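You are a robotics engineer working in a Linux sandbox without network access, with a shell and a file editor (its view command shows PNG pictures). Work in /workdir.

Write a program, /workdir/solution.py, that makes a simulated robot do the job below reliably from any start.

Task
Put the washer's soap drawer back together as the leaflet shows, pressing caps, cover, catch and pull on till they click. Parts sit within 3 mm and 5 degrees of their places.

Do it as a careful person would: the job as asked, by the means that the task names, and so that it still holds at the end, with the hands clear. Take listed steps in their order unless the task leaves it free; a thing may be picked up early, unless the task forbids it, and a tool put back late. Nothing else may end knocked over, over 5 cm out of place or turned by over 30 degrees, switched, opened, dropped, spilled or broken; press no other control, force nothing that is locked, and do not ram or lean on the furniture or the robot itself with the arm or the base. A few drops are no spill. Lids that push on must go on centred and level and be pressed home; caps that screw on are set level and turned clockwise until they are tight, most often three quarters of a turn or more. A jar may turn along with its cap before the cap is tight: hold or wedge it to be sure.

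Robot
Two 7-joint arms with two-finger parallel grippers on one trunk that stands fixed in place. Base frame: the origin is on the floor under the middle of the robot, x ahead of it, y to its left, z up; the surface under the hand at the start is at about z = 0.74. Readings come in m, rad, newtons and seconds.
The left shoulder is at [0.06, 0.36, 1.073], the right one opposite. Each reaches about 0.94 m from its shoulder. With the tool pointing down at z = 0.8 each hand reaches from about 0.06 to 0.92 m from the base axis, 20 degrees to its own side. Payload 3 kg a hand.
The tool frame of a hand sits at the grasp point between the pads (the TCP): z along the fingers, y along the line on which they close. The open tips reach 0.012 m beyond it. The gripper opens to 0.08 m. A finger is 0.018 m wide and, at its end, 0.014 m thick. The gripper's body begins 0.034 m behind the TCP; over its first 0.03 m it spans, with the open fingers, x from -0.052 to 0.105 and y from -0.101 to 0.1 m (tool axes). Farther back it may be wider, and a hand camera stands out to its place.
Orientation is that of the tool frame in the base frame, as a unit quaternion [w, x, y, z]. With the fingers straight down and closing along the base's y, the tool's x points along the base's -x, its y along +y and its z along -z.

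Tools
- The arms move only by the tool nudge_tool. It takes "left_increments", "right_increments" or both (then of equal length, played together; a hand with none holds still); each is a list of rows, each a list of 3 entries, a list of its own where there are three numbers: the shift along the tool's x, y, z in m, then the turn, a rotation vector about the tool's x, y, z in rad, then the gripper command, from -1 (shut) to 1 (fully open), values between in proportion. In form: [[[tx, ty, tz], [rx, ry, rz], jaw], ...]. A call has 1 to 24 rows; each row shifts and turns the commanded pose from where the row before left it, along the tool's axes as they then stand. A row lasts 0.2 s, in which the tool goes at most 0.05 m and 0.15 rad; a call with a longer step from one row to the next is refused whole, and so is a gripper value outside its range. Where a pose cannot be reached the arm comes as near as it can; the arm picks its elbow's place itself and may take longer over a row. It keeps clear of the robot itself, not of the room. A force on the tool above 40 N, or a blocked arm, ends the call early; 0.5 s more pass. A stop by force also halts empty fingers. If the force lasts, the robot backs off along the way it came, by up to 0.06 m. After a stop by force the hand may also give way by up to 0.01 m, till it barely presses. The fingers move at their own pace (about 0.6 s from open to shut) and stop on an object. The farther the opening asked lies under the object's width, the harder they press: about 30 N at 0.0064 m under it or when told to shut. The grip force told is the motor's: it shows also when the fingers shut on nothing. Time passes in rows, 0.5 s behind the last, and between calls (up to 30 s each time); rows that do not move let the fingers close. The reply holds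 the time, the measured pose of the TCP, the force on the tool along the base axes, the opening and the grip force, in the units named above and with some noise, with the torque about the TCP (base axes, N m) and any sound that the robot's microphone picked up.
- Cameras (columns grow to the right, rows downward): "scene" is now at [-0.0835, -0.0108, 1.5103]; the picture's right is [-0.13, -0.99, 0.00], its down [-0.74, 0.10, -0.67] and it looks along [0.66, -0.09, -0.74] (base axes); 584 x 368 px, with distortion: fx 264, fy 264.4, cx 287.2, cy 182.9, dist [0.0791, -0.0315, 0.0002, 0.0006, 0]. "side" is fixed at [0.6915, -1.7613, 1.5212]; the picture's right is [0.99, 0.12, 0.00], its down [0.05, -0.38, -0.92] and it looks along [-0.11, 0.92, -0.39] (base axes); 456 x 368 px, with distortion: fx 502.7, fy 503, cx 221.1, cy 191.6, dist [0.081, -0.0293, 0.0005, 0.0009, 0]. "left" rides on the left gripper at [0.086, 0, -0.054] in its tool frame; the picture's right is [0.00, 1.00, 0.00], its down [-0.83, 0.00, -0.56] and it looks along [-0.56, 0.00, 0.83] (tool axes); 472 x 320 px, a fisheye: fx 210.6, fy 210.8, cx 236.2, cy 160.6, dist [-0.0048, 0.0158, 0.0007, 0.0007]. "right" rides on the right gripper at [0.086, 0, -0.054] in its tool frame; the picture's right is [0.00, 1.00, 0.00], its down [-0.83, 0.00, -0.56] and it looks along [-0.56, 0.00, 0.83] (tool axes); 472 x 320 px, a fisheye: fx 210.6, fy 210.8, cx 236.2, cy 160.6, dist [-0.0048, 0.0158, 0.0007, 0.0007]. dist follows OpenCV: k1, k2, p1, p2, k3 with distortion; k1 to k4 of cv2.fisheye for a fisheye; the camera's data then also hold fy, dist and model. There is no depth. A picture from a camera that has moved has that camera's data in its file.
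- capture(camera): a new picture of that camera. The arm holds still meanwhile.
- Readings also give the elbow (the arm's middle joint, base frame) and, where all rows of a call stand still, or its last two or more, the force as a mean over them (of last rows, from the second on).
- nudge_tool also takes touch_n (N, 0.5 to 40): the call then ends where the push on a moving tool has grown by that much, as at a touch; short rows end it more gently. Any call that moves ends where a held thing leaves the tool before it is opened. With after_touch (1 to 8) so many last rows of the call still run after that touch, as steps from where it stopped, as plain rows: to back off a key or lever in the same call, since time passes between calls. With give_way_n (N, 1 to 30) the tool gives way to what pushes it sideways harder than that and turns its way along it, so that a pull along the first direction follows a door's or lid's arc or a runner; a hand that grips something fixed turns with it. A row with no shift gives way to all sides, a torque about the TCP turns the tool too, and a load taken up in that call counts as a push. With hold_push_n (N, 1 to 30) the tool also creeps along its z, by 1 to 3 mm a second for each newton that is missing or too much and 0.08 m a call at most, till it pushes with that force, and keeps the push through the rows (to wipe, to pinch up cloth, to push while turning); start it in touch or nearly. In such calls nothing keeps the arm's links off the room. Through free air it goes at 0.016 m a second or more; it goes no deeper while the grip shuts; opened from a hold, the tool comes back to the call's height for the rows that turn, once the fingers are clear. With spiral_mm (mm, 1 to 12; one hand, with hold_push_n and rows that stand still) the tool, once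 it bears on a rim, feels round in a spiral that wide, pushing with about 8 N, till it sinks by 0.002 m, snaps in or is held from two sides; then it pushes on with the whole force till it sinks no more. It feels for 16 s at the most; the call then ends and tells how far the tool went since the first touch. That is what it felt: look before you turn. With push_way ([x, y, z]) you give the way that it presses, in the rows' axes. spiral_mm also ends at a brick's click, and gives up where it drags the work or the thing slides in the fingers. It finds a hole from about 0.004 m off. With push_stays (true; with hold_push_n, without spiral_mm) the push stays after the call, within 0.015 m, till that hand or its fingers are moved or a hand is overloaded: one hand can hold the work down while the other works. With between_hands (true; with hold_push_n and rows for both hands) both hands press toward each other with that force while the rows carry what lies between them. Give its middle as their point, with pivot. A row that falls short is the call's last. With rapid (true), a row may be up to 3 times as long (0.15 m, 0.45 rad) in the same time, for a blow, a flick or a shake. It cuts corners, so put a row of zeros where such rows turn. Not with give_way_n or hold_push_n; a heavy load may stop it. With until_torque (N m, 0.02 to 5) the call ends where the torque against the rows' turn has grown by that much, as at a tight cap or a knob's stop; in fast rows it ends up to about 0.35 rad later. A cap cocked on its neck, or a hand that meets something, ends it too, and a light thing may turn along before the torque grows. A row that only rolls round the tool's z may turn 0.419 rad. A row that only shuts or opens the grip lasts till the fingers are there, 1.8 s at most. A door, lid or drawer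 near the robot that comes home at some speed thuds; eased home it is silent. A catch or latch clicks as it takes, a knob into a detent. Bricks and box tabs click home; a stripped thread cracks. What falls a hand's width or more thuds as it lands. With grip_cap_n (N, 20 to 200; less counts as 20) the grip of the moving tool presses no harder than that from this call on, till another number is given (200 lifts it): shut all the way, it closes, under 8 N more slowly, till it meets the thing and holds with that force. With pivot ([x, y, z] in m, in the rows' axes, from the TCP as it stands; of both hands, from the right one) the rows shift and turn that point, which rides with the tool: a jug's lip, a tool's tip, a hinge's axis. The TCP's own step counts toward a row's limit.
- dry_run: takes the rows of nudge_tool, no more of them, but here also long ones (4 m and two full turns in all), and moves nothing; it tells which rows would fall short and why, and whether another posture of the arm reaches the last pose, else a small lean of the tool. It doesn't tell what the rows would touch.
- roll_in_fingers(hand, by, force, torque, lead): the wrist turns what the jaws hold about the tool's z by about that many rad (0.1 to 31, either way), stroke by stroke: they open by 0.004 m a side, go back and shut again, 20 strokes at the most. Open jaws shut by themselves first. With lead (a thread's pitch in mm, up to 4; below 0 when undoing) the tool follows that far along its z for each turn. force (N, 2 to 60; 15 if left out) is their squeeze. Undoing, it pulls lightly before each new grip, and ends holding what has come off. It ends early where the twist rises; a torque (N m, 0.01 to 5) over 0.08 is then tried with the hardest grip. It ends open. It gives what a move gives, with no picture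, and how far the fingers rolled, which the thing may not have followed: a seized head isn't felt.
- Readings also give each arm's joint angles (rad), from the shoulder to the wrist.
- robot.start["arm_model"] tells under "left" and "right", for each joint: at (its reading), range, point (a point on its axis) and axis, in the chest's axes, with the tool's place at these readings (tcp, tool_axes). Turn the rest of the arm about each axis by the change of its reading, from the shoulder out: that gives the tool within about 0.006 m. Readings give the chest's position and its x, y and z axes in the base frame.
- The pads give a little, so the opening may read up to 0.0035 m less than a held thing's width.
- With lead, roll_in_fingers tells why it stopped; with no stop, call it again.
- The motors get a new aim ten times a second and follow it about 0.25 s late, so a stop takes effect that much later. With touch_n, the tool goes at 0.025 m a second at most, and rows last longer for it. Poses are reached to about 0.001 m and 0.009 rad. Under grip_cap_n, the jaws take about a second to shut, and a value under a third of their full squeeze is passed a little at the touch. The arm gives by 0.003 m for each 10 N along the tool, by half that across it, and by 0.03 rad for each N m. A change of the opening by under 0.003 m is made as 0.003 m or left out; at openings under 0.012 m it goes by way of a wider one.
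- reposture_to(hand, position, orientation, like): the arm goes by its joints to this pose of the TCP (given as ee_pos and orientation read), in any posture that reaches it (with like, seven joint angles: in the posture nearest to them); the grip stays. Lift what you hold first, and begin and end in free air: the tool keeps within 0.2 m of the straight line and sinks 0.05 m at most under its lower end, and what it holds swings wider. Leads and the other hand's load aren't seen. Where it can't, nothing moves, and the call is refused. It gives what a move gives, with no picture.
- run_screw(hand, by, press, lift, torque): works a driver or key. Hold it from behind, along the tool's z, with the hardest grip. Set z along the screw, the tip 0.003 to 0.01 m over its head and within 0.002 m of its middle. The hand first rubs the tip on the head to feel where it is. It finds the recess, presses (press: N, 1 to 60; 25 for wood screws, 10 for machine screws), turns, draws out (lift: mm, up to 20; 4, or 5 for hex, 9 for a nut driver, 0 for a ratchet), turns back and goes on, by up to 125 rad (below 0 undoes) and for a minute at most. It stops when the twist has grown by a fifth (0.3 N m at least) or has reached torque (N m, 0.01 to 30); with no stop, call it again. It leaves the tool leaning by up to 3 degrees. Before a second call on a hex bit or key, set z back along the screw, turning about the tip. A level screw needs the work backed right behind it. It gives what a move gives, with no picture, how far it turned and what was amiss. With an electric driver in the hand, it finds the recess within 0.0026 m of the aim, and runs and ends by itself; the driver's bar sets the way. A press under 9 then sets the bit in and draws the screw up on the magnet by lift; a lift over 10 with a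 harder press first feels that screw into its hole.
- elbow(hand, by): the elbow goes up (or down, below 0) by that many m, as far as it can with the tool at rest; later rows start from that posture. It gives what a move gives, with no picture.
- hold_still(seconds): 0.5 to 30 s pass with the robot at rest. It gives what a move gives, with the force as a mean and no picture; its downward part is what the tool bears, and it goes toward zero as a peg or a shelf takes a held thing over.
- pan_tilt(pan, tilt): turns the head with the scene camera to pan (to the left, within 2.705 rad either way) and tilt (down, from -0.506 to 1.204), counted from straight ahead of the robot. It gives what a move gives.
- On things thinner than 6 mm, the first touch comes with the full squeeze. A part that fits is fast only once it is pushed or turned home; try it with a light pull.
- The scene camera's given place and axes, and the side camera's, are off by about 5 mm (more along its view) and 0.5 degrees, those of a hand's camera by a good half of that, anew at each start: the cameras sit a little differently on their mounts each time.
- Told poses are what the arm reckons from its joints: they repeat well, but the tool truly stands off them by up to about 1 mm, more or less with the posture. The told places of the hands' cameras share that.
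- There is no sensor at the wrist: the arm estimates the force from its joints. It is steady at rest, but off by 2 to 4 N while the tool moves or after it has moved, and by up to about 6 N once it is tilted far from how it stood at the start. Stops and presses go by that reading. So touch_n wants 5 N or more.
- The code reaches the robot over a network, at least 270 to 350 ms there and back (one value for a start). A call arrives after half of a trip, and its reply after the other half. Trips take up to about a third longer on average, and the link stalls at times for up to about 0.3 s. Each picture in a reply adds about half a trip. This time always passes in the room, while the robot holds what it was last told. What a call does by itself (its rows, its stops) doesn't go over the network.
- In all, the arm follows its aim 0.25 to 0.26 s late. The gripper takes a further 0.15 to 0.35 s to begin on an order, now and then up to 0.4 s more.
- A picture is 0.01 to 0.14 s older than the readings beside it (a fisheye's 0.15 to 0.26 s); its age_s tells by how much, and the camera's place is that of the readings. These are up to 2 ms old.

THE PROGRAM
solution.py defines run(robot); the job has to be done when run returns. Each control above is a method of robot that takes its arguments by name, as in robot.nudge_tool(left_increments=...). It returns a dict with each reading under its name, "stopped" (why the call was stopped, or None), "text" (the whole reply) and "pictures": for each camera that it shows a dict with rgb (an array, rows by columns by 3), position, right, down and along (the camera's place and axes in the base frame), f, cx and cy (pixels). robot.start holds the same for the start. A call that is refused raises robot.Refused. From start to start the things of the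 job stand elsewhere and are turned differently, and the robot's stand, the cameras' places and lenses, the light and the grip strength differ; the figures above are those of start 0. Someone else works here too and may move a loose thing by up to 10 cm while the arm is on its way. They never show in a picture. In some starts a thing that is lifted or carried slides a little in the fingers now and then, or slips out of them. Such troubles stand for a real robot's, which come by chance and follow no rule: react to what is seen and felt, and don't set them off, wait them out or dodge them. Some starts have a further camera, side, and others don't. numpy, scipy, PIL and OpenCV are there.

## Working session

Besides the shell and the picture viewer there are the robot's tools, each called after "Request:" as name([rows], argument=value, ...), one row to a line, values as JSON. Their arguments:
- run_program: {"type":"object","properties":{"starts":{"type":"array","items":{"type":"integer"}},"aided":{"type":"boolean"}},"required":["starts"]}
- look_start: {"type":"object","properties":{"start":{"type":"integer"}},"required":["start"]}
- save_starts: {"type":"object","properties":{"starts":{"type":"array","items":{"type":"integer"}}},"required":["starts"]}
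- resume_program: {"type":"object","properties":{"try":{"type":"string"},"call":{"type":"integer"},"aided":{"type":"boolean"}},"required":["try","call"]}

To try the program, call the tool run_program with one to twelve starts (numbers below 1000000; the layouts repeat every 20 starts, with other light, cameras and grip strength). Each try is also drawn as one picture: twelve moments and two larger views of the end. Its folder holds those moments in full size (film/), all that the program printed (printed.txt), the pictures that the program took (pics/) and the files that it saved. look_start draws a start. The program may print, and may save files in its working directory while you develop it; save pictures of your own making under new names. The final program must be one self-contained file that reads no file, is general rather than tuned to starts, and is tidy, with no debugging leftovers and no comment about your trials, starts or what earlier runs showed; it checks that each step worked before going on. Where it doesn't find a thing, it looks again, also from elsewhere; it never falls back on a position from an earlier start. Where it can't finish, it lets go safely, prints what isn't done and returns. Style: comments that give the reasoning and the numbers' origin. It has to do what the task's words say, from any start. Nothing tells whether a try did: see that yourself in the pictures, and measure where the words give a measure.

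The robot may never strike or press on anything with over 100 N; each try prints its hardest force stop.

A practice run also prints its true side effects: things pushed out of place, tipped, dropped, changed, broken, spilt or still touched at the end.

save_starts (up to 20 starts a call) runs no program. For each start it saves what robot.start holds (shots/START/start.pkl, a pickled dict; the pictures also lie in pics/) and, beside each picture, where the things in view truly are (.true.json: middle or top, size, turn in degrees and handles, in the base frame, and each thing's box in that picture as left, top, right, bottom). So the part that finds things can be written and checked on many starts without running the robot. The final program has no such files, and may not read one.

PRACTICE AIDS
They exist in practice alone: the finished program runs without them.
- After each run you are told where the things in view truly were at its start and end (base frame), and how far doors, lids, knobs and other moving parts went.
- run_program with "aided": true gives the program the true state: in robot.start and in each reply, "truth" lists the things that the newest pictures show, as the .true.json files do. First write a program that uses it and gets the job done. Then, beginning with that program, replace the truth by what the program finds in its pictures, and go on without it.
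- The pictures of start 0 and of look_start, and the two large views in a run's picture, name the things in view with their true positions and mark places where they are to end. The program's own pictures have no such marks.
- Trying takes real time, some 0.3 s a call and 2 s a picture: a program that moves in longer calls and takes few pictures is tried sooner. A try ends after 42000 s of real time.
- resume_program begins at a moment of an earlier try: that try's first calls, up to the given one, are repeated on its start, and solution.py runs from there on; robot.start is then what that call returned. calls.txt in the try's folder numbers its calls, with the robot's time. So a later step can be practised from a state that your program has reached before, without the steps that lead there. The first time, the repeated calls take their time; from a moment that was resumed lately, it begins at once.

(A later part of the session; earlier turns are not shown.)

View /workdir/w/m.png

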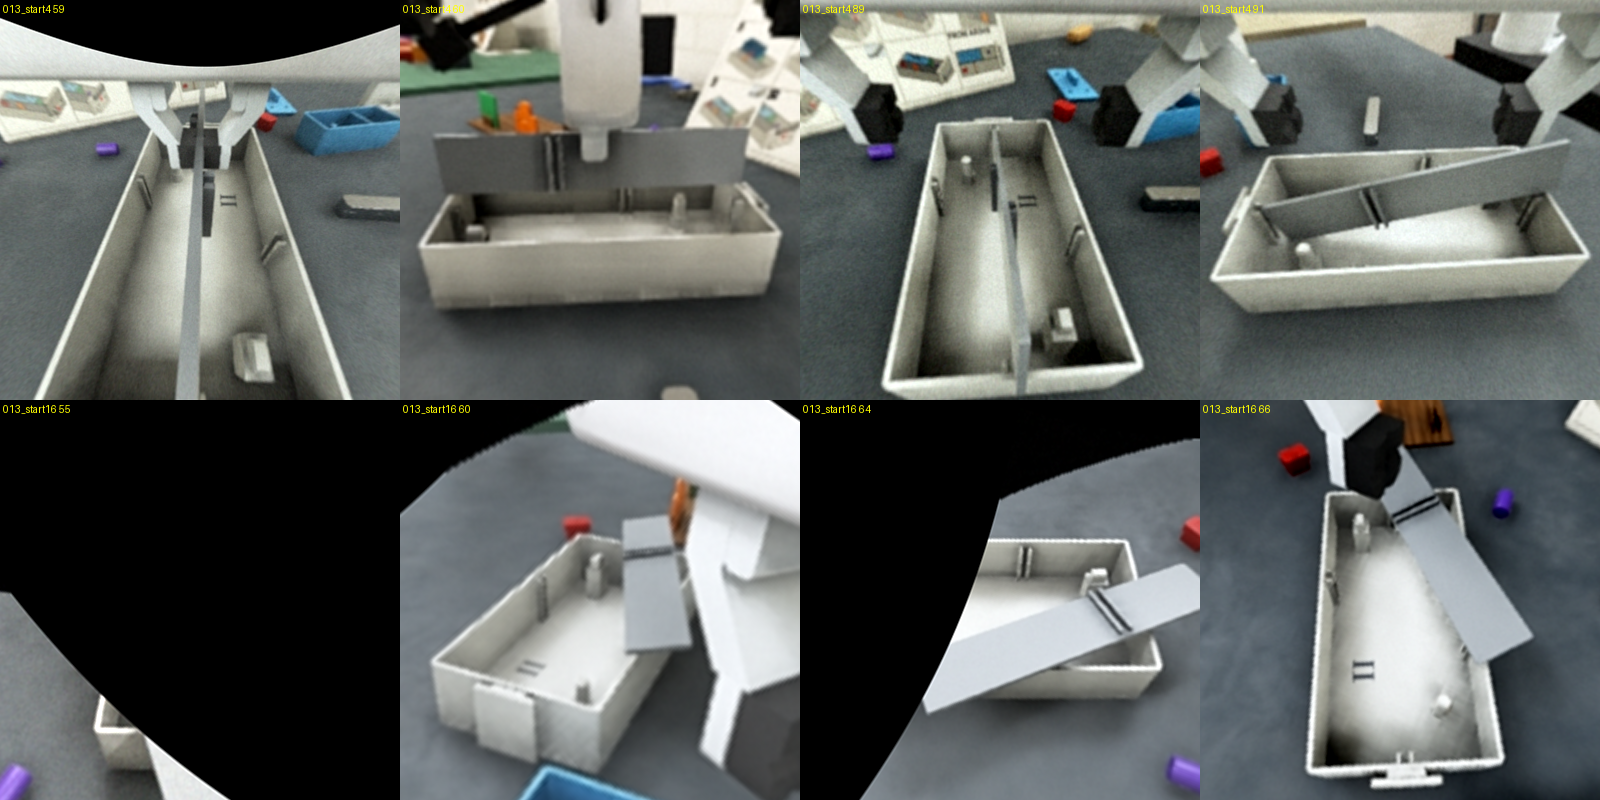

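```bash
cd /workdir && grep -h -E "locate (cap|cover|catch|pull|panel|insert)|TROUBLE the cap|fit cap.*pick|pick fit cap" runs/013_start{0,13,19}/out.txt | awk '!/pull/ || c++<5' | cut -c1-120; awk '/\[246\]/,/\[256\]/' runs/013_start19/out.txt | cut -c1-150;  awk '/\[339\]/,/\[360\]/' runs/013_start19/out.txt | cut -c1-150
```

```text
  [143] locate insert 0.85/0.84 moved 2.7 up [ 0. -0.  1.] err [-1.9  1.4 -1.9]
  [171] locate insert 0.91/0.00 moved 1.4 up [-0.01 -0.02  1.  ] err [-2.   1.6 -1.5]
  [175] locate cap1 0.83/0.73 moved 1.9 up [-1.   -0.    0.01] err [-0.7 -0.  -2.8]
  [180] pick fit cap1 moved [-0.9 -0.5 -4.8 -1.9  0.  -0. ] sup [0.88] [48] err [-5.2 -1.9 -2. ]
  [197] locate cap1 0.86/0.57 moved 5.1 up [ 0. -0.  1.] err [ 2.  -1.5 -3.8]
  [201] pick fit cap1 moved [ 1.9  1.1 -0.4 -0.1  0.1 -0.3] sup [0.9] [127] err [ 4.2 -1.3 -4.2]
  [229] locate cap1 0.66/0.00 moved 3.8 up [-0.01 -0.01  1.  ] err [ 2.4 -0.1 -4.7]
  [241] locate cap1 0.67/0.00 moved 0.7 up [-0.02 -0.01  1.  ] err [ 1.8  0.5 -2.7]
[245] TROUBLE the cap is not where it was in locate<inspect<advance<fit_part
  [266] locate cap2 0.83/0.61 moved 2.6 up [-1. -0. -0.] err [-0.5  2.6 -3. ]
  [270] pick fit cap2 moved [-1.   1.6 -3.3  0.7 -0.  -0. ] sup [0.68] [110] err [ 3.   1.8 -1.9]
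  [288] locate cap2 0.87/0.58 moved 5.3 up [ 0. -0.  1.] err [-0.4  1.8 -3.1]
  [293] pick fit cap2 moved [ 4.2 -0.8 -0.3  0.   0.2 -0.5] sup [0.85] [131] err [ 3.5 -0.1 -3.4]
  [318] locate cap2 0.65/0.00 moved 1.0 up [-0.    0.01  1.  ] err [-0.4 -0.6 -2.9]
  [323] locate cover 0.93/0.87 moved 0.9 up [-0.    0.01  1.  ] err [-1.9  0.3 -0.3]
  [378] locate cover 0.90/0.00 moved 2.2 up [0.   0.01 1.  ] err [-2.1  0.4 -0.2]
  [382] locate catch 0.92/0.37 moved 1.4 up [-0.02 -0.01  1.  ] err [-1.5  0.4 -1.6]
  [411] locate catch 0.90/0.00 moved 0.3 up [0.01 0.   1.  ] err [-1.2  1.1 -1.5]
  [415] locate panel 0.94/0.59 moved 1.2 up [0. 0. 1.] err [-1.3  0.8 -0.5]
  [443] locate panel 0.93/0.00 moved 0.6 up [-0. -0.  1.] err [-1.5  1.1 -0.7]
  [447] locate pull 0.89/0.62 moved 0.6 up [-0. -0.  1.] err [-1.2  0.2 -0.5]
  [475] locate pull 0.86/0.00 moved 1.8 up [-0.04 -0.01  1.  ] err [-1.7  1.2 -3.1]
  [497] locate pull 0.89/0.00 moved 1.4 up [-0.08 -0.    1.  ] err [-1.3  1.3 -1.2]
  [511] locate pull 0.90/0.00 moved 1.0 up [-0.07 -0.    1.  ] err [-1.6  0.7  0.1]
  [145] locate insert 0.86/0.86 moved 1.9 up [-0.  0.  1.] err [ 0.4 -0.2 -2. ]
  [175] locate insert 0.79/0.00 moved 0.8 up [-0.01 -0.02  1.  ] err [ 0.9  1.7 -0.2]
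  [179] locate cap1 0.79/0.42 moved 1.9 up [-1. -0.  0.] err [0.9 0.3 0.3]
  [184] pick fit cap1 moved [-0.8  1.9  0.4  0.  -0.1  0. ] sup [0.86] [83] err [-0.7 -0.8 -0.6]
  [202] locate cap1 0.88/0.60 moved 9.2 up [-0. -0.  1.] err [-1.3 -2.1 -3. ]
  [206] pick fit cap1 moved [ 3.5  2.   0.  -0.2  0.3  0.8] sup [0.97] [135] err [ 2.7 -1.  -3. ]
  [234] locate cap1 0.72/0.00 moved 1.2 up [-0.01 -0.01  1.  ] err [-0.6 -1.7 -1.4]
[238] TROUBLE the cap is not where it was in locate<inspect<advance<fit_part
  [259] locate cap2 0.85/0.64 moved 4.4 up [-1.   -0.   -0.01] err [ 3.   2.6 -1.5]
  [264] pick fit cap2 moved [0. 0. 0. 0. 0. 0.] sup [0.] [127] err [31.  82.6 -1.5]
[264] TROUBLE the cap has been moved in pick<advance<fit_part<run
  [287] locate cap2 0.85/0.69 moved 3.9 up [-1.   -0.   -0.01] err [ 2.4  1.9 -1.9]
  [292] pick fit cap2 moved [-0.4 -3.   4.2 -0.  -0.2  0. ] sup [0.67] [134] err [-2.  -0.8 -1.5]
  [323] locate cap2 0.79/0.53 moved 5.0 up [-1. -0.  0.] err [ 3.5  0.9 -2.2]
  [328] pick fit cap2 moved [-1.1  1.9  2.8 -1.1 -0.2 -0. ] sup [0.94] [110] err [ 2.  -2.2 -1. ]
  [356] locate cap2 0.81/0.57 moved 2.2 up [-1.   -0.    0.01] err [ 2.8  0.7 -1.5]
  [361] pick fit cap2 moved [ 0.4  0.2  3.6  1.  -0.5 -0. ] sup [0.87] [69] err [-0.3 -1.1 -1.7]
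  [380] locate cap2 0.82/0.62 moved 3.4 up [-1.   -0.    0.01] err [-2.6 -1.7 -2.3]
  [384] pick fit cap2 moved [ 0.3 -0.9 -3.4  0.  -0.1  0. ] sup [0.81] [109] err [-6.  -0.9 -2. ]
  [403] locate cap2 0.85/0.57 moved 7.9 up [-0.  0.  1.] err [ 0.3 -1.7 -2.8]
  [407] pick fit cap2 moved [ 0.8  0.8 -0.2 -0.3  0.4  0.3] sup [0.95] [133] err [ 1.5 -1.1 -3. ]
  [435] locate cap2 0.69/0.00 moved 1.8 up [-0. -0.  1.] err [-0.5 -1.5 -2.8]
  [440] locate cover 0.89/0.92 moved 0.6 up [-0.01  0.02  1.  ] err [ 1.2 -0.1  1.7]
  [494] locate cover 0.86/0.00 moved 3.0 up [-0. -0.  1.] err [0.8 1.3 0.7]
  [498] locate catch 0.89/0.43 moved 1.8 up [0.02 0.01 1.  ] err [1.8 1.3 0.1]
  [530] locate catch 0.89/0.00 moved 0.7 up [0.01 0.01 1.  ] err [1.9 1.2 0. ]
  [534] locate panel 0.94/0.68 moved 1.3 up [ 0. -0.  1.] err [1.2 1.2 1. ]
  [567] locate panel 0.93/0.00 moved 0.7 up [-0.01 -0.    1.  ] err [1.6 1.  0.5]
  [571] locate pull 0.88/0.59 moved 1.8 up [ 0.01 -0.    1.  ] err [1.6 0.8 0.5]
  [138] locate insert 0.86/0.84 moved 1.7 up [-0.  0.  1.] err [ 0.9 -0.6 -2.5]
  [166] locate insert 0.74/0.00 moved 0.9 up [-0.   -0.02  1.  ] err [ 0.1 -0.  -2.1]
  [170] locate cap1 0.76/0.40 moved 0.6 up [-1.   -0.   -0.01] err [ 0.1 -1.1 -2.1]
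  [174] pick fit cap1 moved [-0.3 -0.1 -2.  -1.8  0.5 -0. ] sup [0.69] [65] err [ 0.7  0.9 -2.3]
  [192] locate cap1 1.03/0.71 moved 7.8 up [ 0.02  0.   -1.  ] err [-0.   0.8 -2.4]
  [196] pick fit cap1 moved [ 1.3 -0.6 -0.2 -0.3 -0.2 -0.2] sup [0.83] [99] err [ 0.  -0.6 -2.2]
  [213] locate cap1 1.00/0.74 moved 7.4 up [-1.   -0.    0.01] err [-0.7 -0.6 -3.2]
  [219] pick fit cap1 moved [ 1.4  1.2 -6.2 -0.3 -0.2  0. ] sup [0.76] [109] err [ 3.3 -5.5 -1.9]
  [236] locate cap1 0.86/0.58 moved 5.4 up [0.   0.01 1.  ] err [ 1.8  0.4 -2.2]
  [240] pick fit cap1 moved [ 0.6  0.7 -0.2 -0.   0.2  0.4] sup [0.78] [129] err [ 2.4  1.1 -2.3]
  [302] locate cap1 0.59/0.00 moved 1.1 up [-0.   -0.01  1.  ] err [-0.7 -0.5 -0.1]
  [307] locate cap2 0.81/0.62 moved 2.2 up [-1. -0. -0.] err [ 1.4  0.2 -2.7]
  [311] pick fit cap2 moved [-0.2  0.4 -4.5 -0.3 -0.5  0. ] sup [0.73] [105] err [ 4.7  3.3 -2.9]
  [328] locate cap2 0.88/0.59 moved 5.7 up [ 0. -0.  1.] err [ 0.4  0.6 -4.7]
  [333] pick fit cap2 moved [2.7 0.  1.5 0.2 0.5 0.6] sup [0.78] [132] err [ 3.   1.6 -3.2]
  [404] locate cap2 0.65/0.00 moved 1.3 up [-0.   -0.01  1.  ] err [-1.8 -0.9 -1.5]
  [409] locate cover 0.89/0.87 moved 0.9 up [-0.   -0.03  1.  ] err [-0.2 -0.3 -0.1]
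  [441] locate cover 0.89/0.00 moved 2.6 up [-0. -0.  1.] err [ 0.8 -1.8 -0.8]
  [454] locate cover 0.80/0.00 moved 0.9 up [-0.01 -0.02  1.  ] err [-1.5  0.   1.1]
  [459] locate catch 0.90/0.39 moved 1.3 up [ 0.02 -0.02  1.  ] err [-0.2 -0.1 -1.6]
  [488] locate catch 0.85/0.00 moved 0.5 up [ 0.02 -0.01  1.  ] err [ 0.9 -0.8 -2. ]
  [492] locate panel 0.92/0.59 moved 0.5 up [0.01 0.   1.  ] err [ 0.9 -0.2 -1.1]
  [520] locate panel 0.87/0.00 moved 0.9 up [-0.02  0.    1.  ] err [-0.3 -0.6 -1.7]
[246] CARRY cap1 left pitch 0>1 seat askew False width 18 open 42 t=580
  [249] in fingers 0.42 off nominal [-1.8 -0.1 -1.4 -0.   0.7  0. ] err [-4.2  0.3 -2.1]
  [249] locate body 0.81/0.00 moved 2.3 up [ 0. -0.  1.] err [-0.7 -0.2 -0.2]
  [254] in fingers 0.36 off nominal [-0.8  0.5 -1.8  0.   0.8  0. ] err [-2.6 -0.2 -1. ]
  [254] align fit cap1 moved [-0.5  0.1  0.3 -0.1  0.  -0. ] sup [0.4  0.29] [123  44] err [-2.1 -0.3 -0.7]
  [254] align fit body moved [-0.4 -0.2  0.3  0.1 -0.1 -0.1] sup [0.81 0.74] [461 894] err [-0.8 -0.6  0.1]
  [254] align fit insert moved [ 0.3  0.1  0.2  0.3 -0.4  0.2] sup [0.63 0.66] [359 246] err [-1.  -0.1  0. ]
[255] TROUBLE the part or the body is not where it should be in align<insert<advance<fit_part
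[274] survey leaflet:0.94/0.00 body:0.83/0.00
[274] survey rack:0.90/0.00 panel:0.95/0.00 cover:0.93/0.00 catch:0.89/0.00 cap2:0.77/0.58 pull:0.84/0.00
[274] CARRY cap1 left pitch 0>1 seat askew False width 18 open 42 t=674
  [277] in fingers 0.43 off nominal [-1.7  0.5 -1.7  0.3  0.   0. ] err [-3.8 -0.3 -1.4]
  [277] locate body 0.81/0.00 moved 1.4 up [ 0. -0.  1.] err [-1.   0.2  0. ]
  [282] in fingers 0.47 off nominal [-0.6  1.2 -1.9  0.2  0.5  0. ] err [-2.8  0.3 -1.6]
  [282] align fit cap1 moved [-0.4  0.1  0.2 -0.   0.1 -0. ] sup [0.45 0.52] [122  66] err [-2.5  0.1 -1.4]
  [282] align fit body moved [-0.4 -1.   0.2  0.  -0.1 -0.2] sup [0.82 0.75] [ 463 1053] err [-0.5 -0.8  0.2]
  [282] align fit insert moved [ 0.   0.2  0.1  1.2 -0.5  0.1] sup [0.75 0.6 ] [312 197] err [-1.3 -0.1  0.2]
  [285] in fingers 0.42 off nominal [-0.5  1.  -2.   0.2  0.5  0. ] err [-3.  -0.1 -1.1]
  [285] align fit cap1 moved [-0.2 -0.1  0.1  0.1  0.3 -0. ] sup [0.43 0.43] [122  58] err [-2.8 -0.  -1. ]
  [285] align fit body moved [ 0.3  0.2  0.1  0.1 -0.  -0. ] sup [0.81 0.75] [ 457 1059] err [-0.5 -0.4  0.3]
  [285] align fit insert moved [ 0.2  0.6  0.2  0.3 -0.1 -0. ] sup [0.64 0.67] [371 251] err [-1.5  0.3  0.4]
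  [289] sink left 17.3 xy [ 0.6 -0.6] stop
  [294] sink left 0.5 xy [ 0.2 -0.2] stop
  [295] heard snap
  [302] locate body 0.83/0.00 moved 1.2 up [0. 0. 1.] err [-0.3 -0.3  0.6]
  [302] locate cap1 0.59/0.00 moved 1.1 up [-0.   -0.01  1.  ] err [-0.7 -0.5 -0.1]
  [302] off seat 0.8 up -0.9 1.5° clicked True presses 0
[302] DONE cap1 t=755
  [307] locate cap2 0.81/0.62 moved 2.2 up [-1. -0. -0.] err [ 1.4  0.2 -2.7]
  [307] off seat 318.5 up -22.6 90.0° clicked False presses 0
[307] pick cap2
  [311] pick fit cap2 moved [-0.2  0.4 -4.5 -0.3 -0.5  0. ] sup [0.73] [105] err [ 4.7  3.3 -2.9]
  [315] sink left 0.2 xy [-0.6  1.1] 
  [316] close True 17.3 of 18.0
[317] CARRY cap2 right pitch -30>55 table askew False width 18 open 42 t=782
  [321] sink left -4.6 xy [-0.3 -0.1] stop
  [328] locate cap2 0.88/0.59 moved 5.7 up [ 0. -0.  1.] err [ 0.4  0.6 -4.7]
  [328] off seat 346.4 up -20.3 0.4° clicked False presses 0
[328] pick cap2
  [333] pick fit cap2 moved [2.7 0.  1.5 0.2 0.5 0.6] sup [0.78] [132] err [ 3.   1.6 -3.2]
  [337] sink left -0.1 xy [0.3 0.1] 
  [338] close True 17.8 of 18.0
[339] CARRY cap2 left pitch 0>0 seat askew False width 18 open 42 t=827
  [342] in fingers 0.43 off nominal [-0.9  0.2 -1.3 -0.1  1.5  0. ] err [-4.5  0.1 -1.8]
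  [342] locate body 0.81/0.00 moved 1.2 up [ 0. -0.  1.] err [-1.4  0.1  0.3]
  [347] in fingers 0.39 off nominal [-0.   0.2 -1.7  0.   0.7  0. ] err [-3.5  0.4 -1.3]
  [347] align fit cap2 moved [-0.1 -0.   0.1 -0.1 -0.  -0. ] sup [0.47 0.19] [130  32] err [-3.4  0.4 -1.3]
  [347] align fit body moved [-0.2 -0.2 -0.1 -0.1  0.1 -0. ] sup [0.78 0.81] [889 717] err [-1.4 -0.2  0.2]
  [351] sink left 18.2 xy [-0.3  0.2] stop
  [356] sink left 16.8 xy [ 0.3 -0.2] stop
  [361] sink left 18.5 xy [0.  0.5] stop
  [366] sink left 18.4 xy [ 0.4 -0.3] stop
  [371] sink left 18.2 xy [0.3 0.5] stop
  [376] sink left 17.0 xy [-0.3  0.4] stop
  [381] sink left 18.3 xy [1.2 0.2] stop
  [386] sink left 18.2 xy [ 1.2 -0.2] stop
  [391] sink left 17.2 xy [ 0.3 -0.7] stop
  [396] sink left -0.2 xy [ 0.7 -0.3] stop
  [397] heard snap
  [404] locate body 0.80/0.00 moved 0.3 up [0. 0. 1.] err [-1.1  0.   0.1]
  [404] locate cap2 0.65/0.00 moved 1.3 up [-0.   -0.01  1.  ] err [-1.8 -0.9 -1.5]
  [404] off seat 1.1 up -0.8 0.4° clicked True presses 0
[404] DONE cap2 t=957
  [409] locate cover 0.89/0.87 moved 0.9 up [-0.   -0.03  1.  ] err [-0.2 -0.3 -0.1]
  [409] off seat 402.8 up -45.9 11.9° clicked False presses 0
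[409] pick cover
  [413] pick fit cover moved [-0.3 -0.3 -0.3  1.   0.  -0. ] sup [0.82] [284] err [ 0.2 -0.9 -0.5]
  [417] sink left -0.4 xy [-0.1  0.8] 
  [418] close True 7.4 of 7.0
[419] CARRY cover right pitch 0>0 seat askew False width 7 open 31 t=984
  [421] in fingers 0.68 off nominal [-0.2 -0.2  0.5 -0.4 -0.5  0. ] err [-0.6 -0.5 -1.2]
  [421] locate body 0.77/0.00 moved 2.4 up [ 0. -0.  1.] err [ 0.3  0.2 -1.7]
  [426] in fingers 0.66 off nominal [ 0.3 -0.1  0.1  0.7 -0.5  0.2] err [-0.8 -1.3 -0.6]
  [426] align fit cover moved [ 0.  -0.  -0.3 -0.3  0.3  0.1] sup [0.68 0.66] [244 151] err [-0.7 -1.2 -0.9]
  [426] align fit body moved [-0.4 -0.1  0.2  0.5 -0.  -0. ] sup [0.74 0.77] [672 769] err [ 0.3 -0.4 -1.5]
  [426] align fit insert moved [-1.1  0.8  1.4  0.   0.1 -0.3] sup [0.56 0.16] [114 158] err [-1.3 -0.2 -0.2]
  [429] in fingers 0.69 off nominal [ 0.  -0.1  0.   1.2 -0.4  0.2] err [-0.7 -0.9 -0.6]
  [429] align fit cover moved [ 0.  -0.  -0.3 -0.1  0.3  0.1] sup [0.67 0.7 ] [243 164] err [-0.7 -0.9 -0.9]
  [429] align fit body moved [-0.   0.5  0.2  0.2 -0.   0.1] sup [0.74 0.76] [670 767] err [-0.1 -0.1 -1.3]
  [429] align fit insert moved [-0.3  0.2  0.8  0.1  0.1 -0.3] sup [0.57 0.21] [109 132] err [-1.6 -0.3  0.6]
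  [433] sink left 4.9 xy [-0.7  0.6] stop
  [441] locate body 0.81/0.00 moved 1.5 up [0. 0. 1.] err [-0.3 -0.2 -1.6]
  [441] locate cover 0.89/0.00 moved 2.6 up [-0. -0.  1.] err [ 0.8 -1.8 -0.8]
  [441] off seat 1.4 up 1.9 0.7° clicked False presses 0
[441] PRESS cover
  [447] heard snap
  [447] sink left 1.1 xy [-0.1 -0.5] stop
  [454] locate body 0.84/0.00 moved 1.5 up [-0.  0.  1.] err [-0.8  0.4 -0.3]
  [454] locate cover 0.80/0.00 moved 0.9 up [-0.01 -0.02  1.  ] err [-1.5  0.   1.1]
  [454] off seat 1.1 up 2.5 0.7° clicked True presses 1
[454] DONE cover t=1061
  [459] locate catch 0.90/0.39 moved 1.3 up [ 0.02 -0.02  1.  ] err [-0.2 -0.1 -1.6]
  [459] off seat 312.4 up -35.6 35.6° clicked False presses 0
[459] pick catch
  [463] pick fit catch moved [-0.  -0.1  0.1 -0.3 -0.   0.1] sup [0.9] [173] err [-0.1 -0.1 -1.5]
  [467] sink left 1.0 xy [0.4 0.8] 
  [468] close True 29.0 of 30.0
[469] CARRY catch right pitch -1>0 seat askew False width 30 open 54 t=1087
  [471] in fingers 0.59 off nominal [-1.  -0.3  1.9 -0.1 -0.8 -0.1] err [ 1.  -1.1 -2.9]
  [471] locate body 0.84/0.00 moved 1.5 up [0.   0.01 1.  ] err [ 0.1 -0.5 -1.2]
  [476] in fingers 0.64 off nominal [-0.5 -0.4  1.4 -0.2 -0.5 -0.4] err [ 0.6 -0.7 -2.3]
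  [476] align fit catch moved [ 0.1  0.4  0.3  0.2 -0.2  0.3] sup [0.65 0.77] [144  49] err [ 0.4 -0.5 -2. ]
  [476] align fit body moved [ 0.2  0.1 -0.2 -0.1 -0.  -0.1] sup [0.77 0.8 ] [608 752] err [ 0.  -0.3 -1.4]
  [480] sink left 1.9 xy [-0.3  0.1] stop
  [481] heard snap
  [488] locate body 0.78/0.00 moved 1.6 up [0. 0. 1.] err [ 0.8  0.1 -1.6]
  [488] locate catch 0.85/0.00 moved 0.5 up [ 0.02 -0.01  1.  ] err [ 0.9 -0.8 -2. ]
  [488] off seat 0.3 up 0.4 1.4° clicked True presses 0
[488] DONE catch t=1131
  [492] locate panel 0.92/0.59 moved 0.5 up [0.01 0.   1.  ] err [ 0.9 -0.2 -1.1]
  [492] off seat 560.8 up 1.5 137.1° clicked False presses 0
[492] pick panel
  [496] pick fit panel moved [-0.2  0.4 -0.3  0.3  0.  -0. ] sup [0.89] [355] err [ 1.1 -0.  -1.5]
  [500] sink left 0.0 xy [0.3 0.1] 
  [501] close True 19.4 of 20.0
[502] CARRY panel right pitch 0>0 seat askew False width 20 open 44 t=1153
  [504] in fingers 0.75 off nominal [ 1.   0.6 -1.   0.2 -0.4  0.1] err [-0.9 -0.4 -2. ]
  [504] locate body 0.85/0.00 moved 0.8 up [0. 0. 1.] err [ 0.4  0.4 -1. ]
  [509] in fingers 0.81 off nominal [ 1.7  0.9 -0.3  0.1 -0.1  0.1] err [-0.9 -0.8 -2.5]
  [509] align fit panel moved [-0.1 -0.1  0.1 -0.1  0.   0. ] sup [0.82 0.83] [299 378] err [-0.9 -0.9 -2.5]
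  [509] align fit body moved [-0.2 -0.6 -0.3 -0.1  0.2 -0. ] sup [0.89 0.53] [747 164] err [ 0.7  0.  -1.3]
  [513] sink left -0.6 xy [0.5 0.3] stop
  [520] locate body 0.82/0.00 moved 0.3 up [0. 0. 1.] err [-0.2 -1.  -1.5]
  [520] locate panel 0.87/0.00 moved 0.9 up [-0.02  0.    1.  ] err [-0.3 -0.6 -1.7]
  [520] off seat 0.9 up -0.2 1.4° clicked True presses 0
< truncated lines 202-244 >
....00
  [644] locate body 0.79/0.00 moved 3.1 up [-0. -0.  1.] err [ 1.8  0.4 -1.2]
  [644] locate pull 0.84/0.00 moved 2.6 up [-0.08  0.    1.  ] err [ 0.5 -1.5 -1.2]
  [644] off seat 3.0 up 3.5 3.2° clicked False presses 0
[644] PRESS pull
[644] TROUBLE no room to press in press<advance<fit_part<run
[662] survey leaflet:0.95/0.00 body:0.76/0.00
[662] survey rack:0.94/0.00 pull:0.79/0.00
  [667] locate body 0.81/0.00 moved 1.6 up [-0.  0.  1.] err [ 1.4  0.4 -1. ]
  [667] locate pull 0.86/0.00 moved 1.0 up [-0.08  0.    1.  ] err [ 0.7 -1.  -0.9]
  [667] off seat 2.2 up 3.7 3.4° clicked False presses 0
[667] PRESS pull
[667] TROUBLE no room to press in press<advance<fit_part<run
[685] survey leaflet:0.94/0.00 body:0.79/0.00
[685] survey rack:0.89/0.00 pull:0.85/0.00
  [690] locate body 0.79/0.00 moved 3.0 up [-0.  0.  1.] err [ 1.8  1.1 -1.1]
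  [690] locate pull 0.80/0.00 moved 2.8 up [-0.09  0.    1.  ] err [ 0.6 -1.3 -1. ]
  [690] off seat 3.4 up 3.6 3.9° clicked False presses 0
[690] PRESS pull
[690] TROUBLE no room to press in press<advance<fit_part<run
[708] survey leaflet:0.91/0.00 body:0.78/0.00
[708] survey rack:0.90/0.00 pull:0.81/0.00
  [713] locate body 0.79/0.00 moved 1.7 up [-0. -0.  1.] err [ 1.  -0.2 -1.3]
  [713] locate pull 0.82/0.00 moved 1.8 up [-0.08 -0.    1.  ] err [ 0.9 -1.3 -0.7]
  [713] off seat 1.7 up 4.0 3.5° clicked False presses 0
[713] PRESS pull
[713] TROUBLE no room to press in press<advance<fit_part<run
[731] survey leaflet:0.94/0.00 body:0.76/0.00
[731] survey rack:0.93/0.00 pull:0.82/0.00
  [736] locate body 0.80/0.00 moved 1.8 up [-0.  0.  1.] err [ 1.5 -0.7 -0.9]
  [736] locate pull 0.86/0.00 moved 0.6 up [-0.08  0.01  1.  ] err [ 0.5 -2.  -1.5]
  [736] off seat 2.3 up 2.9 3.4° clicked False presses 0
[736] PRESS pull
[736] TROUBLE no room to press in press<advance<fit_part<run
[754] survey leaflet:0.94/0.00 body:0.80/0.00
[754] survey rack:0.90/0.00 pull:0.89/0.00
  [759] locate body 0.80/0.00 moved 1.0 up [-0.  0.  1.] err [ 0.8  0.5 -1. ]
  [759] locate pull 0.86/0.00 moved 1.6 up [-0.09  0.    1.  ] err [-0.1 -0.7 -1.4]
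  [759] off seat 2.2 up 2.8 3.8° clicked False presses 0
[759] PRESS pull
[759] TROUBLE no room to press in press<advance<fit_part<run
[777] survey leaflet:0.92/0.00 body:0.79/0.00
[777] survey rack:0.91/0.00 pull:0.81/0.00
  [782] locate body 0.78/0.00 moved 3.1 up [-0. -0.  1.] err [ 1.7  0.6 -1.1]
  [782] locate pull 0.83/0.00 moved 2.8 up [-0.08  0.    1.  ] err [ 0.7 -1.2 -1.1]
  [782] off seat 2.7 up 3.4 3.3° clicked False presses 0
[782] PRESS pull
[782] TROUBLE no room to press in press<advance<fit_part<run
[800] survey leaflet:0.95/0.00 body:0.77/0.00
[800] survey rack:0.93/0.00 pull:0.79/0.00
  [805] locate body 0.80/0.00 moved 1.0 up [-0.  0.  1.] err [ 0.8 -0.  -1. ]
  [805] locate pull 0.86/0.00 moved 0.8 up [-0.08  0.    1.  ] err [ 0.3 -1.2 -1. ]
  [805] off seat 1.9 up 3.2 3.4° clicked False presses 0
[805] PRESS pull
[805] TROUBLE no room to press in press<advance<fit_part<run
[823] survey leaflet:0.94/0.00 body:0.80/0.00
[823] survey rack:0.89/0.00 pull:0.89/0.00
  [828] locate body 0.80/0.00 moved 1.4 up [-0.  0.  1.] err [ 1.4  0.3 -1. ]
  [828] locate pull 0.88/0.00 moved 1.3 up [-0.09  0.    1.  ] err [ 0.3 -1.3 -1.5]
  [828] off seat 2.6 up 2.9 3.7° clicked False presses 0
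[828] PRESS pull
[828] TROUBLE no room to press in press<advance<fit_part<run
[828] FAILED pull t=1676
end 830 1679
[339] CARRY cap2 left pitch 0>0 seat askew False width 18 open 42 t=827
  [342] in fingers 0.43 off nominal [-0.9  0.2 -1.3 -0.1  1.5  0. ] err [-4.5  0.1 -1.8]
  [342] locate body 0.81/0.00 moved 1.2 up [ 0. -0.  1.] err [-1.4  0.1  0.3]
  [347] in fingers 0.39 off nominal [-0.   0.2 -1.7  0.   0.7  0. ] err [-3.5  0.4 -1.3]
  [347] align fit cap2 moved [-0.1 -0.   0.1 -0.1 -0.  -0. ] sup [0.47 0.19] [130  32] err [-3.4  0.4 -1.3]
  [347] align fit body moved [-0.2 -0.2 -0.1 -0.1  0.1 -0. ] sup [0.78 0.81] [889 717] err [-1.4 -0.2  0.2]
  [351] sink left 18.2 xy [-0.3  0.2] stop
  [356] sink left 16.8 xy [ 0.3 -0.2] stop
  [361] sink left 18.5 xy [0.  0.5] stop
  [366] sink left 18.4 xy [ 0.4 -0.3] stop
  [371] sink left 18.2 xy [0.3 0.5] stop
  [376] sink left 17.0 xy [-0.3  0.4] stop
  [381] sink left 18.3 xy [1.2 0.2] stop
  [386] sink left 18.2 xy [ 1.2 -0.2] stop
  [391] sink left 17.2 xy [ 0.3 -0.7] stop
  [396] sink left -0.2 xy [ 0.7 -0.3] stop
  [397] heard snap
  [404] locate body 0.80/0.00 moved 0.3 up [0. 0. 1.] err [-1.1  0.   0.1]
  [404] locate cap2 0.65/0.00 moved 1.3 up [-0.   -0.01  1.  ] err [-1.8 -0.9 -1.5]
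  [404] off seat 1.1 up -0.8 0.4° clicked True presses 0
[404] DONE cap2 t=957
  [409] locate cover 0.89/0.87 moved 0.9 up [-0.   -0.03  1.  ] err [-0.2 -0.3 -0.1]
  [409] off seat 402.8 up -45.9 11.9° clicked False presses 0
[409] pick cover
  [413] pick fit cover moved [-0.3 -0.3 -0.3  1.   0.  -0. ] sup [0.82] [284] err [ 0.2 -0.9 -0.5]
  [417] sink left -0.4 xy [-0.1  0.8] 
  [418] close True 7.4 of 7.0
[419] CARRY cover right pitch 0>0 seat askew False width 7 open 31 t=984
  [421] in fingers 0.68 off nominal [-0.2 -0.2  0.5 -0.4 -0.5  0. ] err [-0.6 -0.5 -1.2]
  [421] locate body 0.77/0.00 moved 2.4 up [ 0. -0.  1.] err [ 0.3  0.2 -1.7]
  [426] in fingers 0.66 off nominal [ 0.3 -0.1  0.1  0.7 -0.5  0.2] err [-0.8 -1.3 -0.6]
  [426] align fit cover moved [ 0.  -0.  -0.3 -0.3  0.3  0.1] sup [0.68 0.66] [244 151] err [-0.7 -1.2 -0.9]
  [426] align fit body moved [-0.4 -0.1  0.2  0.5 -0.  -0. ] sup [0.74 0.77] [672 769] err [ 0.3 -0.4 -1.5]
  [426] align fit insert moved [-1.1  0.8  1.4  0.   0.1 -0.3] sup [0.56 0.16] [114 158] err [-1.3 -0.2 -0.2]
  [429] in fingers 0.69 off nominal [ 0.  -0.1  0.   1.2 -0.4  0.2] err [-0.7 -0.9 -0.6]
  [429] align fit cover moved [ 0.  -0.  -0.3 -0.1  0.3  0.1] sup [0.67 0.7 ] [243 164] err [-0.7 -0.9 -0.9]
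  [429] align fit body moved [-0.   0.5  0.2  0.2 -0.   0.1] sup [0.74 0.76] [670 767] err [-0.1 -0.1 -1.3]
  [429] align fit insert moved [-0.3  0.2  0.8  0.1  0.1 -0.3] sup [0.57 0.21] [109 132] err [-1.6 -0.3  0.6]
  [433] sink left 4.9 xy [-0.7  0.6] stop
  [441] locate body 0.81/0.00 moved 1.5 up [0. 0. 1.] err [-0.3 -0.2 -1.6]
  [441] locate cover 0.89/0.00 moved 2.6 up [-0. -0.  1.] err [ 0.8 -1.8 -0.8]
  [441] off seat 1.4 up 1.9 0.7° clicked False presses 0
[441] PRESS cover
  [447] heard snap
  [447] sink left 1.1 xy [-0.1 -0.5] stop
  [454] locate body 0.84/0.00 moved 1.5 up [-0.  0.  1.] err [-0.8  0.4 -0.3]
  [454] locate cover 0.80/0.00 moved 0.9 up [-0.01 -0.02  1.  ] err [-1.5  0.   1.1]
  [454] off seat 1.1 up 2.5 0.7° clicked True presses 1
[454] DONE cover t=1061
  [459] locate catch 0.90/0.39 moved 1.3 up [ 0.02 -0.02  1.  ] err [-0.2 -0.1 -1.6]
  [459] off seat 312.4 up -35.6 35.6° clicked False presses 0
[459] pick catch
  [463] pick fit catch moved [-0.  -0.1  0.1 -0.3 -0.   0.1] sup [0.9] [173] err [-0.1 -0.1 -1.5]
  [467] sink left 1.0 xy [0.4 0.8] 
  [468] close True 29.0 of 30.0
[469] CARRY catch right pitch -1>0 seat askew False width 30 open 54 t=1087
  [471] in fingers 0.59 off nominal [-1.  -0.3  1.9 -0.1 -0.8 -0.1] err [ 1.  -1.1 -2.9]
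  [471] locate body 0.84/0.00 moved 1.5 up [0.   0.01 1.  ] err [ 0.1 -0.5 -1.2]
  [476] in fingers 0.64 off nominal [-0.5 -0.4  1.4 -0.2 -0.5 -0.4] err [ 0.6 -0.7 -2.3]
  [476] align fit catch moved [ 0.1  0.4  0.3  0.2 -0.2  0.3] sup [0.65 0.77] [144  49] err [ 0.4 -0.5 -2. ]
  [476] align fit body moved [ 0.2  0.1 -0.2 -0.1 -0.  -0.1] sup [0.77 0.8 ] [608 752] err [ 0.  -0.3 -1.4]
  [480] sink left 1.9 xy [-0.3  0.1] stop
  [481] heard snap
  [488] locate body 0.78/0.00 moved 1.6 up [0. 0. 1.] err [ 0.8  0.1 -1.6]
  [488] locate catch 0.85/0.00 moved 0.5 up [ 0.02 -0.01  1.  ] err [ 0.9 -0.8 -2. ]
  [488] off seat 0.3 up 0.4 1.4° clicked True presses 0
[488] DONE catch t=1131
  [492] locate panel 0.92/0.59 moved 0.5 up [0.01 0.   1.  ] err [ 0.9 -0.2 -1.1]
  [492] off seat 560.8 up 1.5 137.1° clicked False presses 0
[492] pick panel
  [496] pick fit panel moved [-0.2  0.4 -0.3  0.3  0.  -0. ] sup [0.89] [355] err [ 1.1 -0.  -1.5]
  [500] sink left 0.0 xy [0.3 0.1] 
  [501] close True 19.4 of 20.0
[502] CARRY panel right pitch 0>0 seat askew False width 20 open 44 t=1153
  [504] in fingers 0.75 off nominal [ 1.   0.6 -1.   0.2 -0.4  0.1] err [-0.9 -0.4 -2. ]
  [504] locate body 0.85/0.00 moved 0.8 up [0. 0. 1.] err [ 0.4  0.4 -1. ]
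  [509] in fingers 0.81 off nominal [ 1.7  0.9 -0.3  0.1 -0.1  0.1] err [-0.9 -0.8 -2.5]
  [509] align fit panel moved [-0.1 -0.1  0.1 -0.1  0.   0. ] sup [0.82 0.83] [299 378] err [-0.9 -0.9 -2.5]
  [509] align fit body moved [-0.2 -0.6 -0.3 -0.1  0.2 -0. ] sup [0.89 0.53] [747 164] err [ 0.7  0.  -1.3]
  [513] sink left -0.6 xy [0.5 0.3] stop
  [520] locate body 0.82/0.00 moved 0.3 up [0. 0. 1.] err [-0.2 -1.  -1.5]
  [520] locate panel 0.87/0.00 moved 0.9 up [-0.02  0.    1.  ] err [-0.3 -0.6 -1.7]
  [520] off seat 0.9 up -0.2 1.4° clicked True presses 0
[520] DONE panel t=1203
  [525] locate pull 0.88/0.58 moved 0.8 up [-0.01  0.    1.  ] err [-0.5  0.1  0.1]
  [525] off seat 137.3 up -17.5 38.0° clicked False presses 0
[525] pick pull
  [529] pick fit pull moved [-0.1 -0.4  0.2 -0.1 -0.2  0.1] sup [0.84] [214] err [-0.1 -0.1  0.3]
  [533] sink left -0.2 xy [ 0.7 -0.4] 
  [534] close True 15.8 of 17.0
[535] CARRY pull left pitch 0>0 seat askew False width 17 open 41 t=1225
  [537] in fingers 0.62 off nominal [ 0.2  0.2  0.1 -0.3 -0.7  0.3] err [ 0.5 -0.4 -0.6]
  [537] locate body 0.86/0.00 moved 1.6 up [0. 0. 1.] err [-0.4  0.1 -0.3]
  [542] in fingers 0.76 off nominal [ 0.3  0.2 -0.1 -0.8 -0.8  0.4] err [-0.3  0.2 -0.4]
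  [542] align fit pull moved [ 0.  -0.2 -0.2 -0.  -0.   0. ] sup [0.74 0.93] [172 103] err [-0.2  0.1 -0.6]
  [542] align fit body moved [ 1.   0.2  0.4  0.1  0.  -0.1] sup [0.89 0.69] [543 490] err [0.1 0.9 0.1]
  [542] align fit panel moved [-0.5 -0.7  0.  -0.5 -0.3  0.1] sup [0.9  0.77] [175 195] err [-0.5 -0.4 -0.3]
  [546] sink left 0.0 xy [ 0.2 -0.7] 
  [553] locate body 0.85/0.00 moved 3.2 up [0.   0.01 1.  ] err [-2.  -1.4 -0.3]
  [553] locate pull 0.60/0.00 moved 3.4 up [-0.02  0.    1.  ] err [-0.3 -0.4 -1.5]
  [553] off seat 1.3 up 1.5 0.8° clicked False presses 0
[553] PRESS pull
[553] TROUBLE no room to press in press<advance<fit_part<run
[570] survey leaflet:0.91/0.00 body:0.78/0.00
[570] survey rack:0.90/0.00 pull:0.80/0.00
  [575] locate body 0.79/0.00 moved 1.9 up [-0.  0.  1.] err [ 0.9  0.1 -1. ]
  [575] locate pull 0.86/0.00 moved 1.7 up [-0.07  0.    1.  ] err [ 0.4 -0.8 -1.1]
  [575] off seat 1.7 up 3.3 2.7° clicked False presses 0
[575] PRESS pull
[575] TROUBLE no room to press in press<advance<fit_part<run
[593] survey leaflet:0.94/0.00 body:0.76/0.00
[593] survey rack:0.93/0.00 pull:0.79/0.00
  [598] locate body 0.81/0.00 moved 1.7 up [-0.  0.  1.] err [ 1.5  0.9 -1.2]
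  [598] locate pull 0.87/0.00 moved 1.2 up [-0.08  0.    1.  ] err [ 0.5 -0.9 -1.3]
  [598] off seat 2.8 up 3.4 3.3° clicked False presses 0
[598] PRESS pull
[598] TROUBLE no room to press in press<advance<fit_part<run
[616] survey leaflet:0.94/0.00 body:0.79/0.00
[616] survey rack:0.89/0.00 pull:0.88/0.00
  [621] locate body 0.80/0.00 moved 2.4 up [-0.  0.  1.] err [ 1.7  0.5 -1.1]
  [621] locate pull 0.83/0.00 moved 2.9 up [-0.09  0.01  1.  ] err [ 0.4 -1.3 -1.6]
  [621] off seat 3.0 up 3.0 3.8° clicked False presses 0
[621] PRESS pull
[621] TROUBLE no room to press in press<advance<fit_part<run
[639] survey leaflet:0.92/0.00 body:0.78/0.00
[639] survey rack:0.91/0.00 pull:0.79/0.00
  [644] locate body 0.79/0.00 moved 3.1 up [-0. -0.  1.] err [ 1.8  0.4 -1.2]
  [644] locate pull 0.84/0.00 moved 2.6 up [-0.08  0.    1.  ] err [ 0.5 -1.5 -1.2]
  [644] off seat 3.0 up 3.5 3.2° clicked False presses 0
[644] PRESS pull
[644] TROUBLE no room to press in press<advance<fit_part<run
[662] survey leaflet:0.95/0.00 body:0.76/0.00
[662] survey rack:0.94/0.00 pull:0.79/0.00
  [667] locate body 0.81/0.00 moved 1.6 up [-0.  0.  1.] err [ 1.4  0.4 -1. ]
  [667] locate pull 0.86/0.00 moved 1.0 up [-0.08  0.    1.  ] err [ 0.7 -1.  -0.9]
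  [667] off seat 2.2 up 3.7 3.4° clicked False presses 0
[667] PRESS pull
[667] TROUBLE no room to press in press<advance<fit_part<run
[685] survey leaflet:0.94/0.00 body:0.79/0.00
[685] survey rack:0.89/0.00 pull:0.85/0.00
  [690] locate body 0.79/0.00 moved 3.0 up [-0.  0.  1.] err [ 1.8  1.1 -1.1]
  [690] locate pull 0.80/0.00 moved 2.8 up [-0.09  0.    1.  ] err [ 0.6 -1.3 -1. ]
  [690] off seat 3.4 up 3.6 3.9° clicked False presses 0
[690] PRESS pull
[690] TROUBLE no room to press in press<advance<fit_part<run
[708] survey leaflet:0.91/0.00 body:0.78/0.00
[708] survey rack:0.90/0.00 pull:0.81/0.00
  [713] locate body 0.79/0.00 moved 1.7 up [-0. -0.  1.] err [ 1.  -0.2 -1.3]
  [713] locate pull 0.82/0.00 moved 1.8 up [-0.08 -0.    1.  ] err [ 0.9 -1.3 -0.7]
  [713] off seat 1.7 up 4.0 3.5° clicked False presses 0
[713] PRESS pull
[713] TROUBLE no room to press in press<advance<fit_part<run
[731] survey leaflet:0.94/0.00 body:0.76/0.00
[731] survey rack:0.93/0.00 pull:0.82/0.00
  [736] locate body 0.80/0.00 moved 1.8 up [-0.  0.  1.] err [ 1.5 -0.7 -0.9]
  [736] locate pull 0.86/0.00 moved 0.6 up [-0.08  0.01  1.  ] err [ 0.5 -2.  -1.5]
  [736] off seat 2.3 up 2.9 3.4° clicked False presses 0
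[736] PRESS pull
[736] TROUBLE no room to press in press<advance<fit_part<run
[754] survey leaflet:0.94/0.00 body:0.80/0.00
[754] survey rack:0.90/0.00 pull:0.89/0.00
  [759] locate body 0.80/0.00 moved 1.0 up [-0.  0.  1.] err [ 0.8  0.5 -1. ]
  [759] locate pull 0.86/0.00 moved 1.6 up [-0.09  0.    1.  ] err [-0.1 -0.7 -1.4]
  [759] off seat 2.2 up 2.8 3.8° clicked False presses 0
[759] PRESS pull
[759] TROUBLE no room to press in press<advance<fit_part<run
[777] survey leaflet:0.92/0.00 body:0.79/0.00
[777] survey rack:0.91/0.00 pull:0.81/0.00
  [782] locate body 0.78/0.00 moved 3.1 up [-0. -0.  1.] err [ 1.7  0.6 -1.1]
  [782] locate pull 0.83/0.00 moved 2.8 up [-0.08  0.    1.  ] err [ 0.7 -1.2 -1.1]
  [782] off seat 2.7 up 3.4 3.3° clicked False presses 0
[782] PRESS pull
[782] TROUBLE no room to press in press<advance<fit_part<run
[800] survey leaflet:0.95/0.00 body:0.77/0.00
[800] survey rack:0.93/0.00 pull:0.79/0.00
  [805] locate body 0.80/0.00 moved 1.0 up [-0.  0.  1.] err [ 0.8 -0.  -1. ]
  [805] locate pull 0.86/0.00 moved 0.8 up [-0.08  0.    1.  ] err [ 0.3 -1.2 -1. ]
  [805] off seat 1.9 up 3.2 3.4° clicked False presses 0
[805] PRESS pull
[805] TROUBLE no room to press in press<advance<fit_part<run
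[823] survey leaflet:0.94/0.00 body:0.80/0.00
[823] survey rack:0.89/0.00 pull:0.89/0.00
  [828] locate body 0.80/0.00 moved 1.4 up [-0.  0.  1.] err [ 1.4  0.3 -1. ]
  [828] locate pull 0.88/0.00 moved 1.3 up [-0.09  0.    1.  ] err [ 0.3 -1.3 -1.5]
  [828] off seat 2.6 up 2.9 3.7° clicked False presses 0
[828] PRESS pull
[828] TROUBLE no room to press in press<advance<fit_part<run
[828] FAILED pull t=1676
end 830 1679
```

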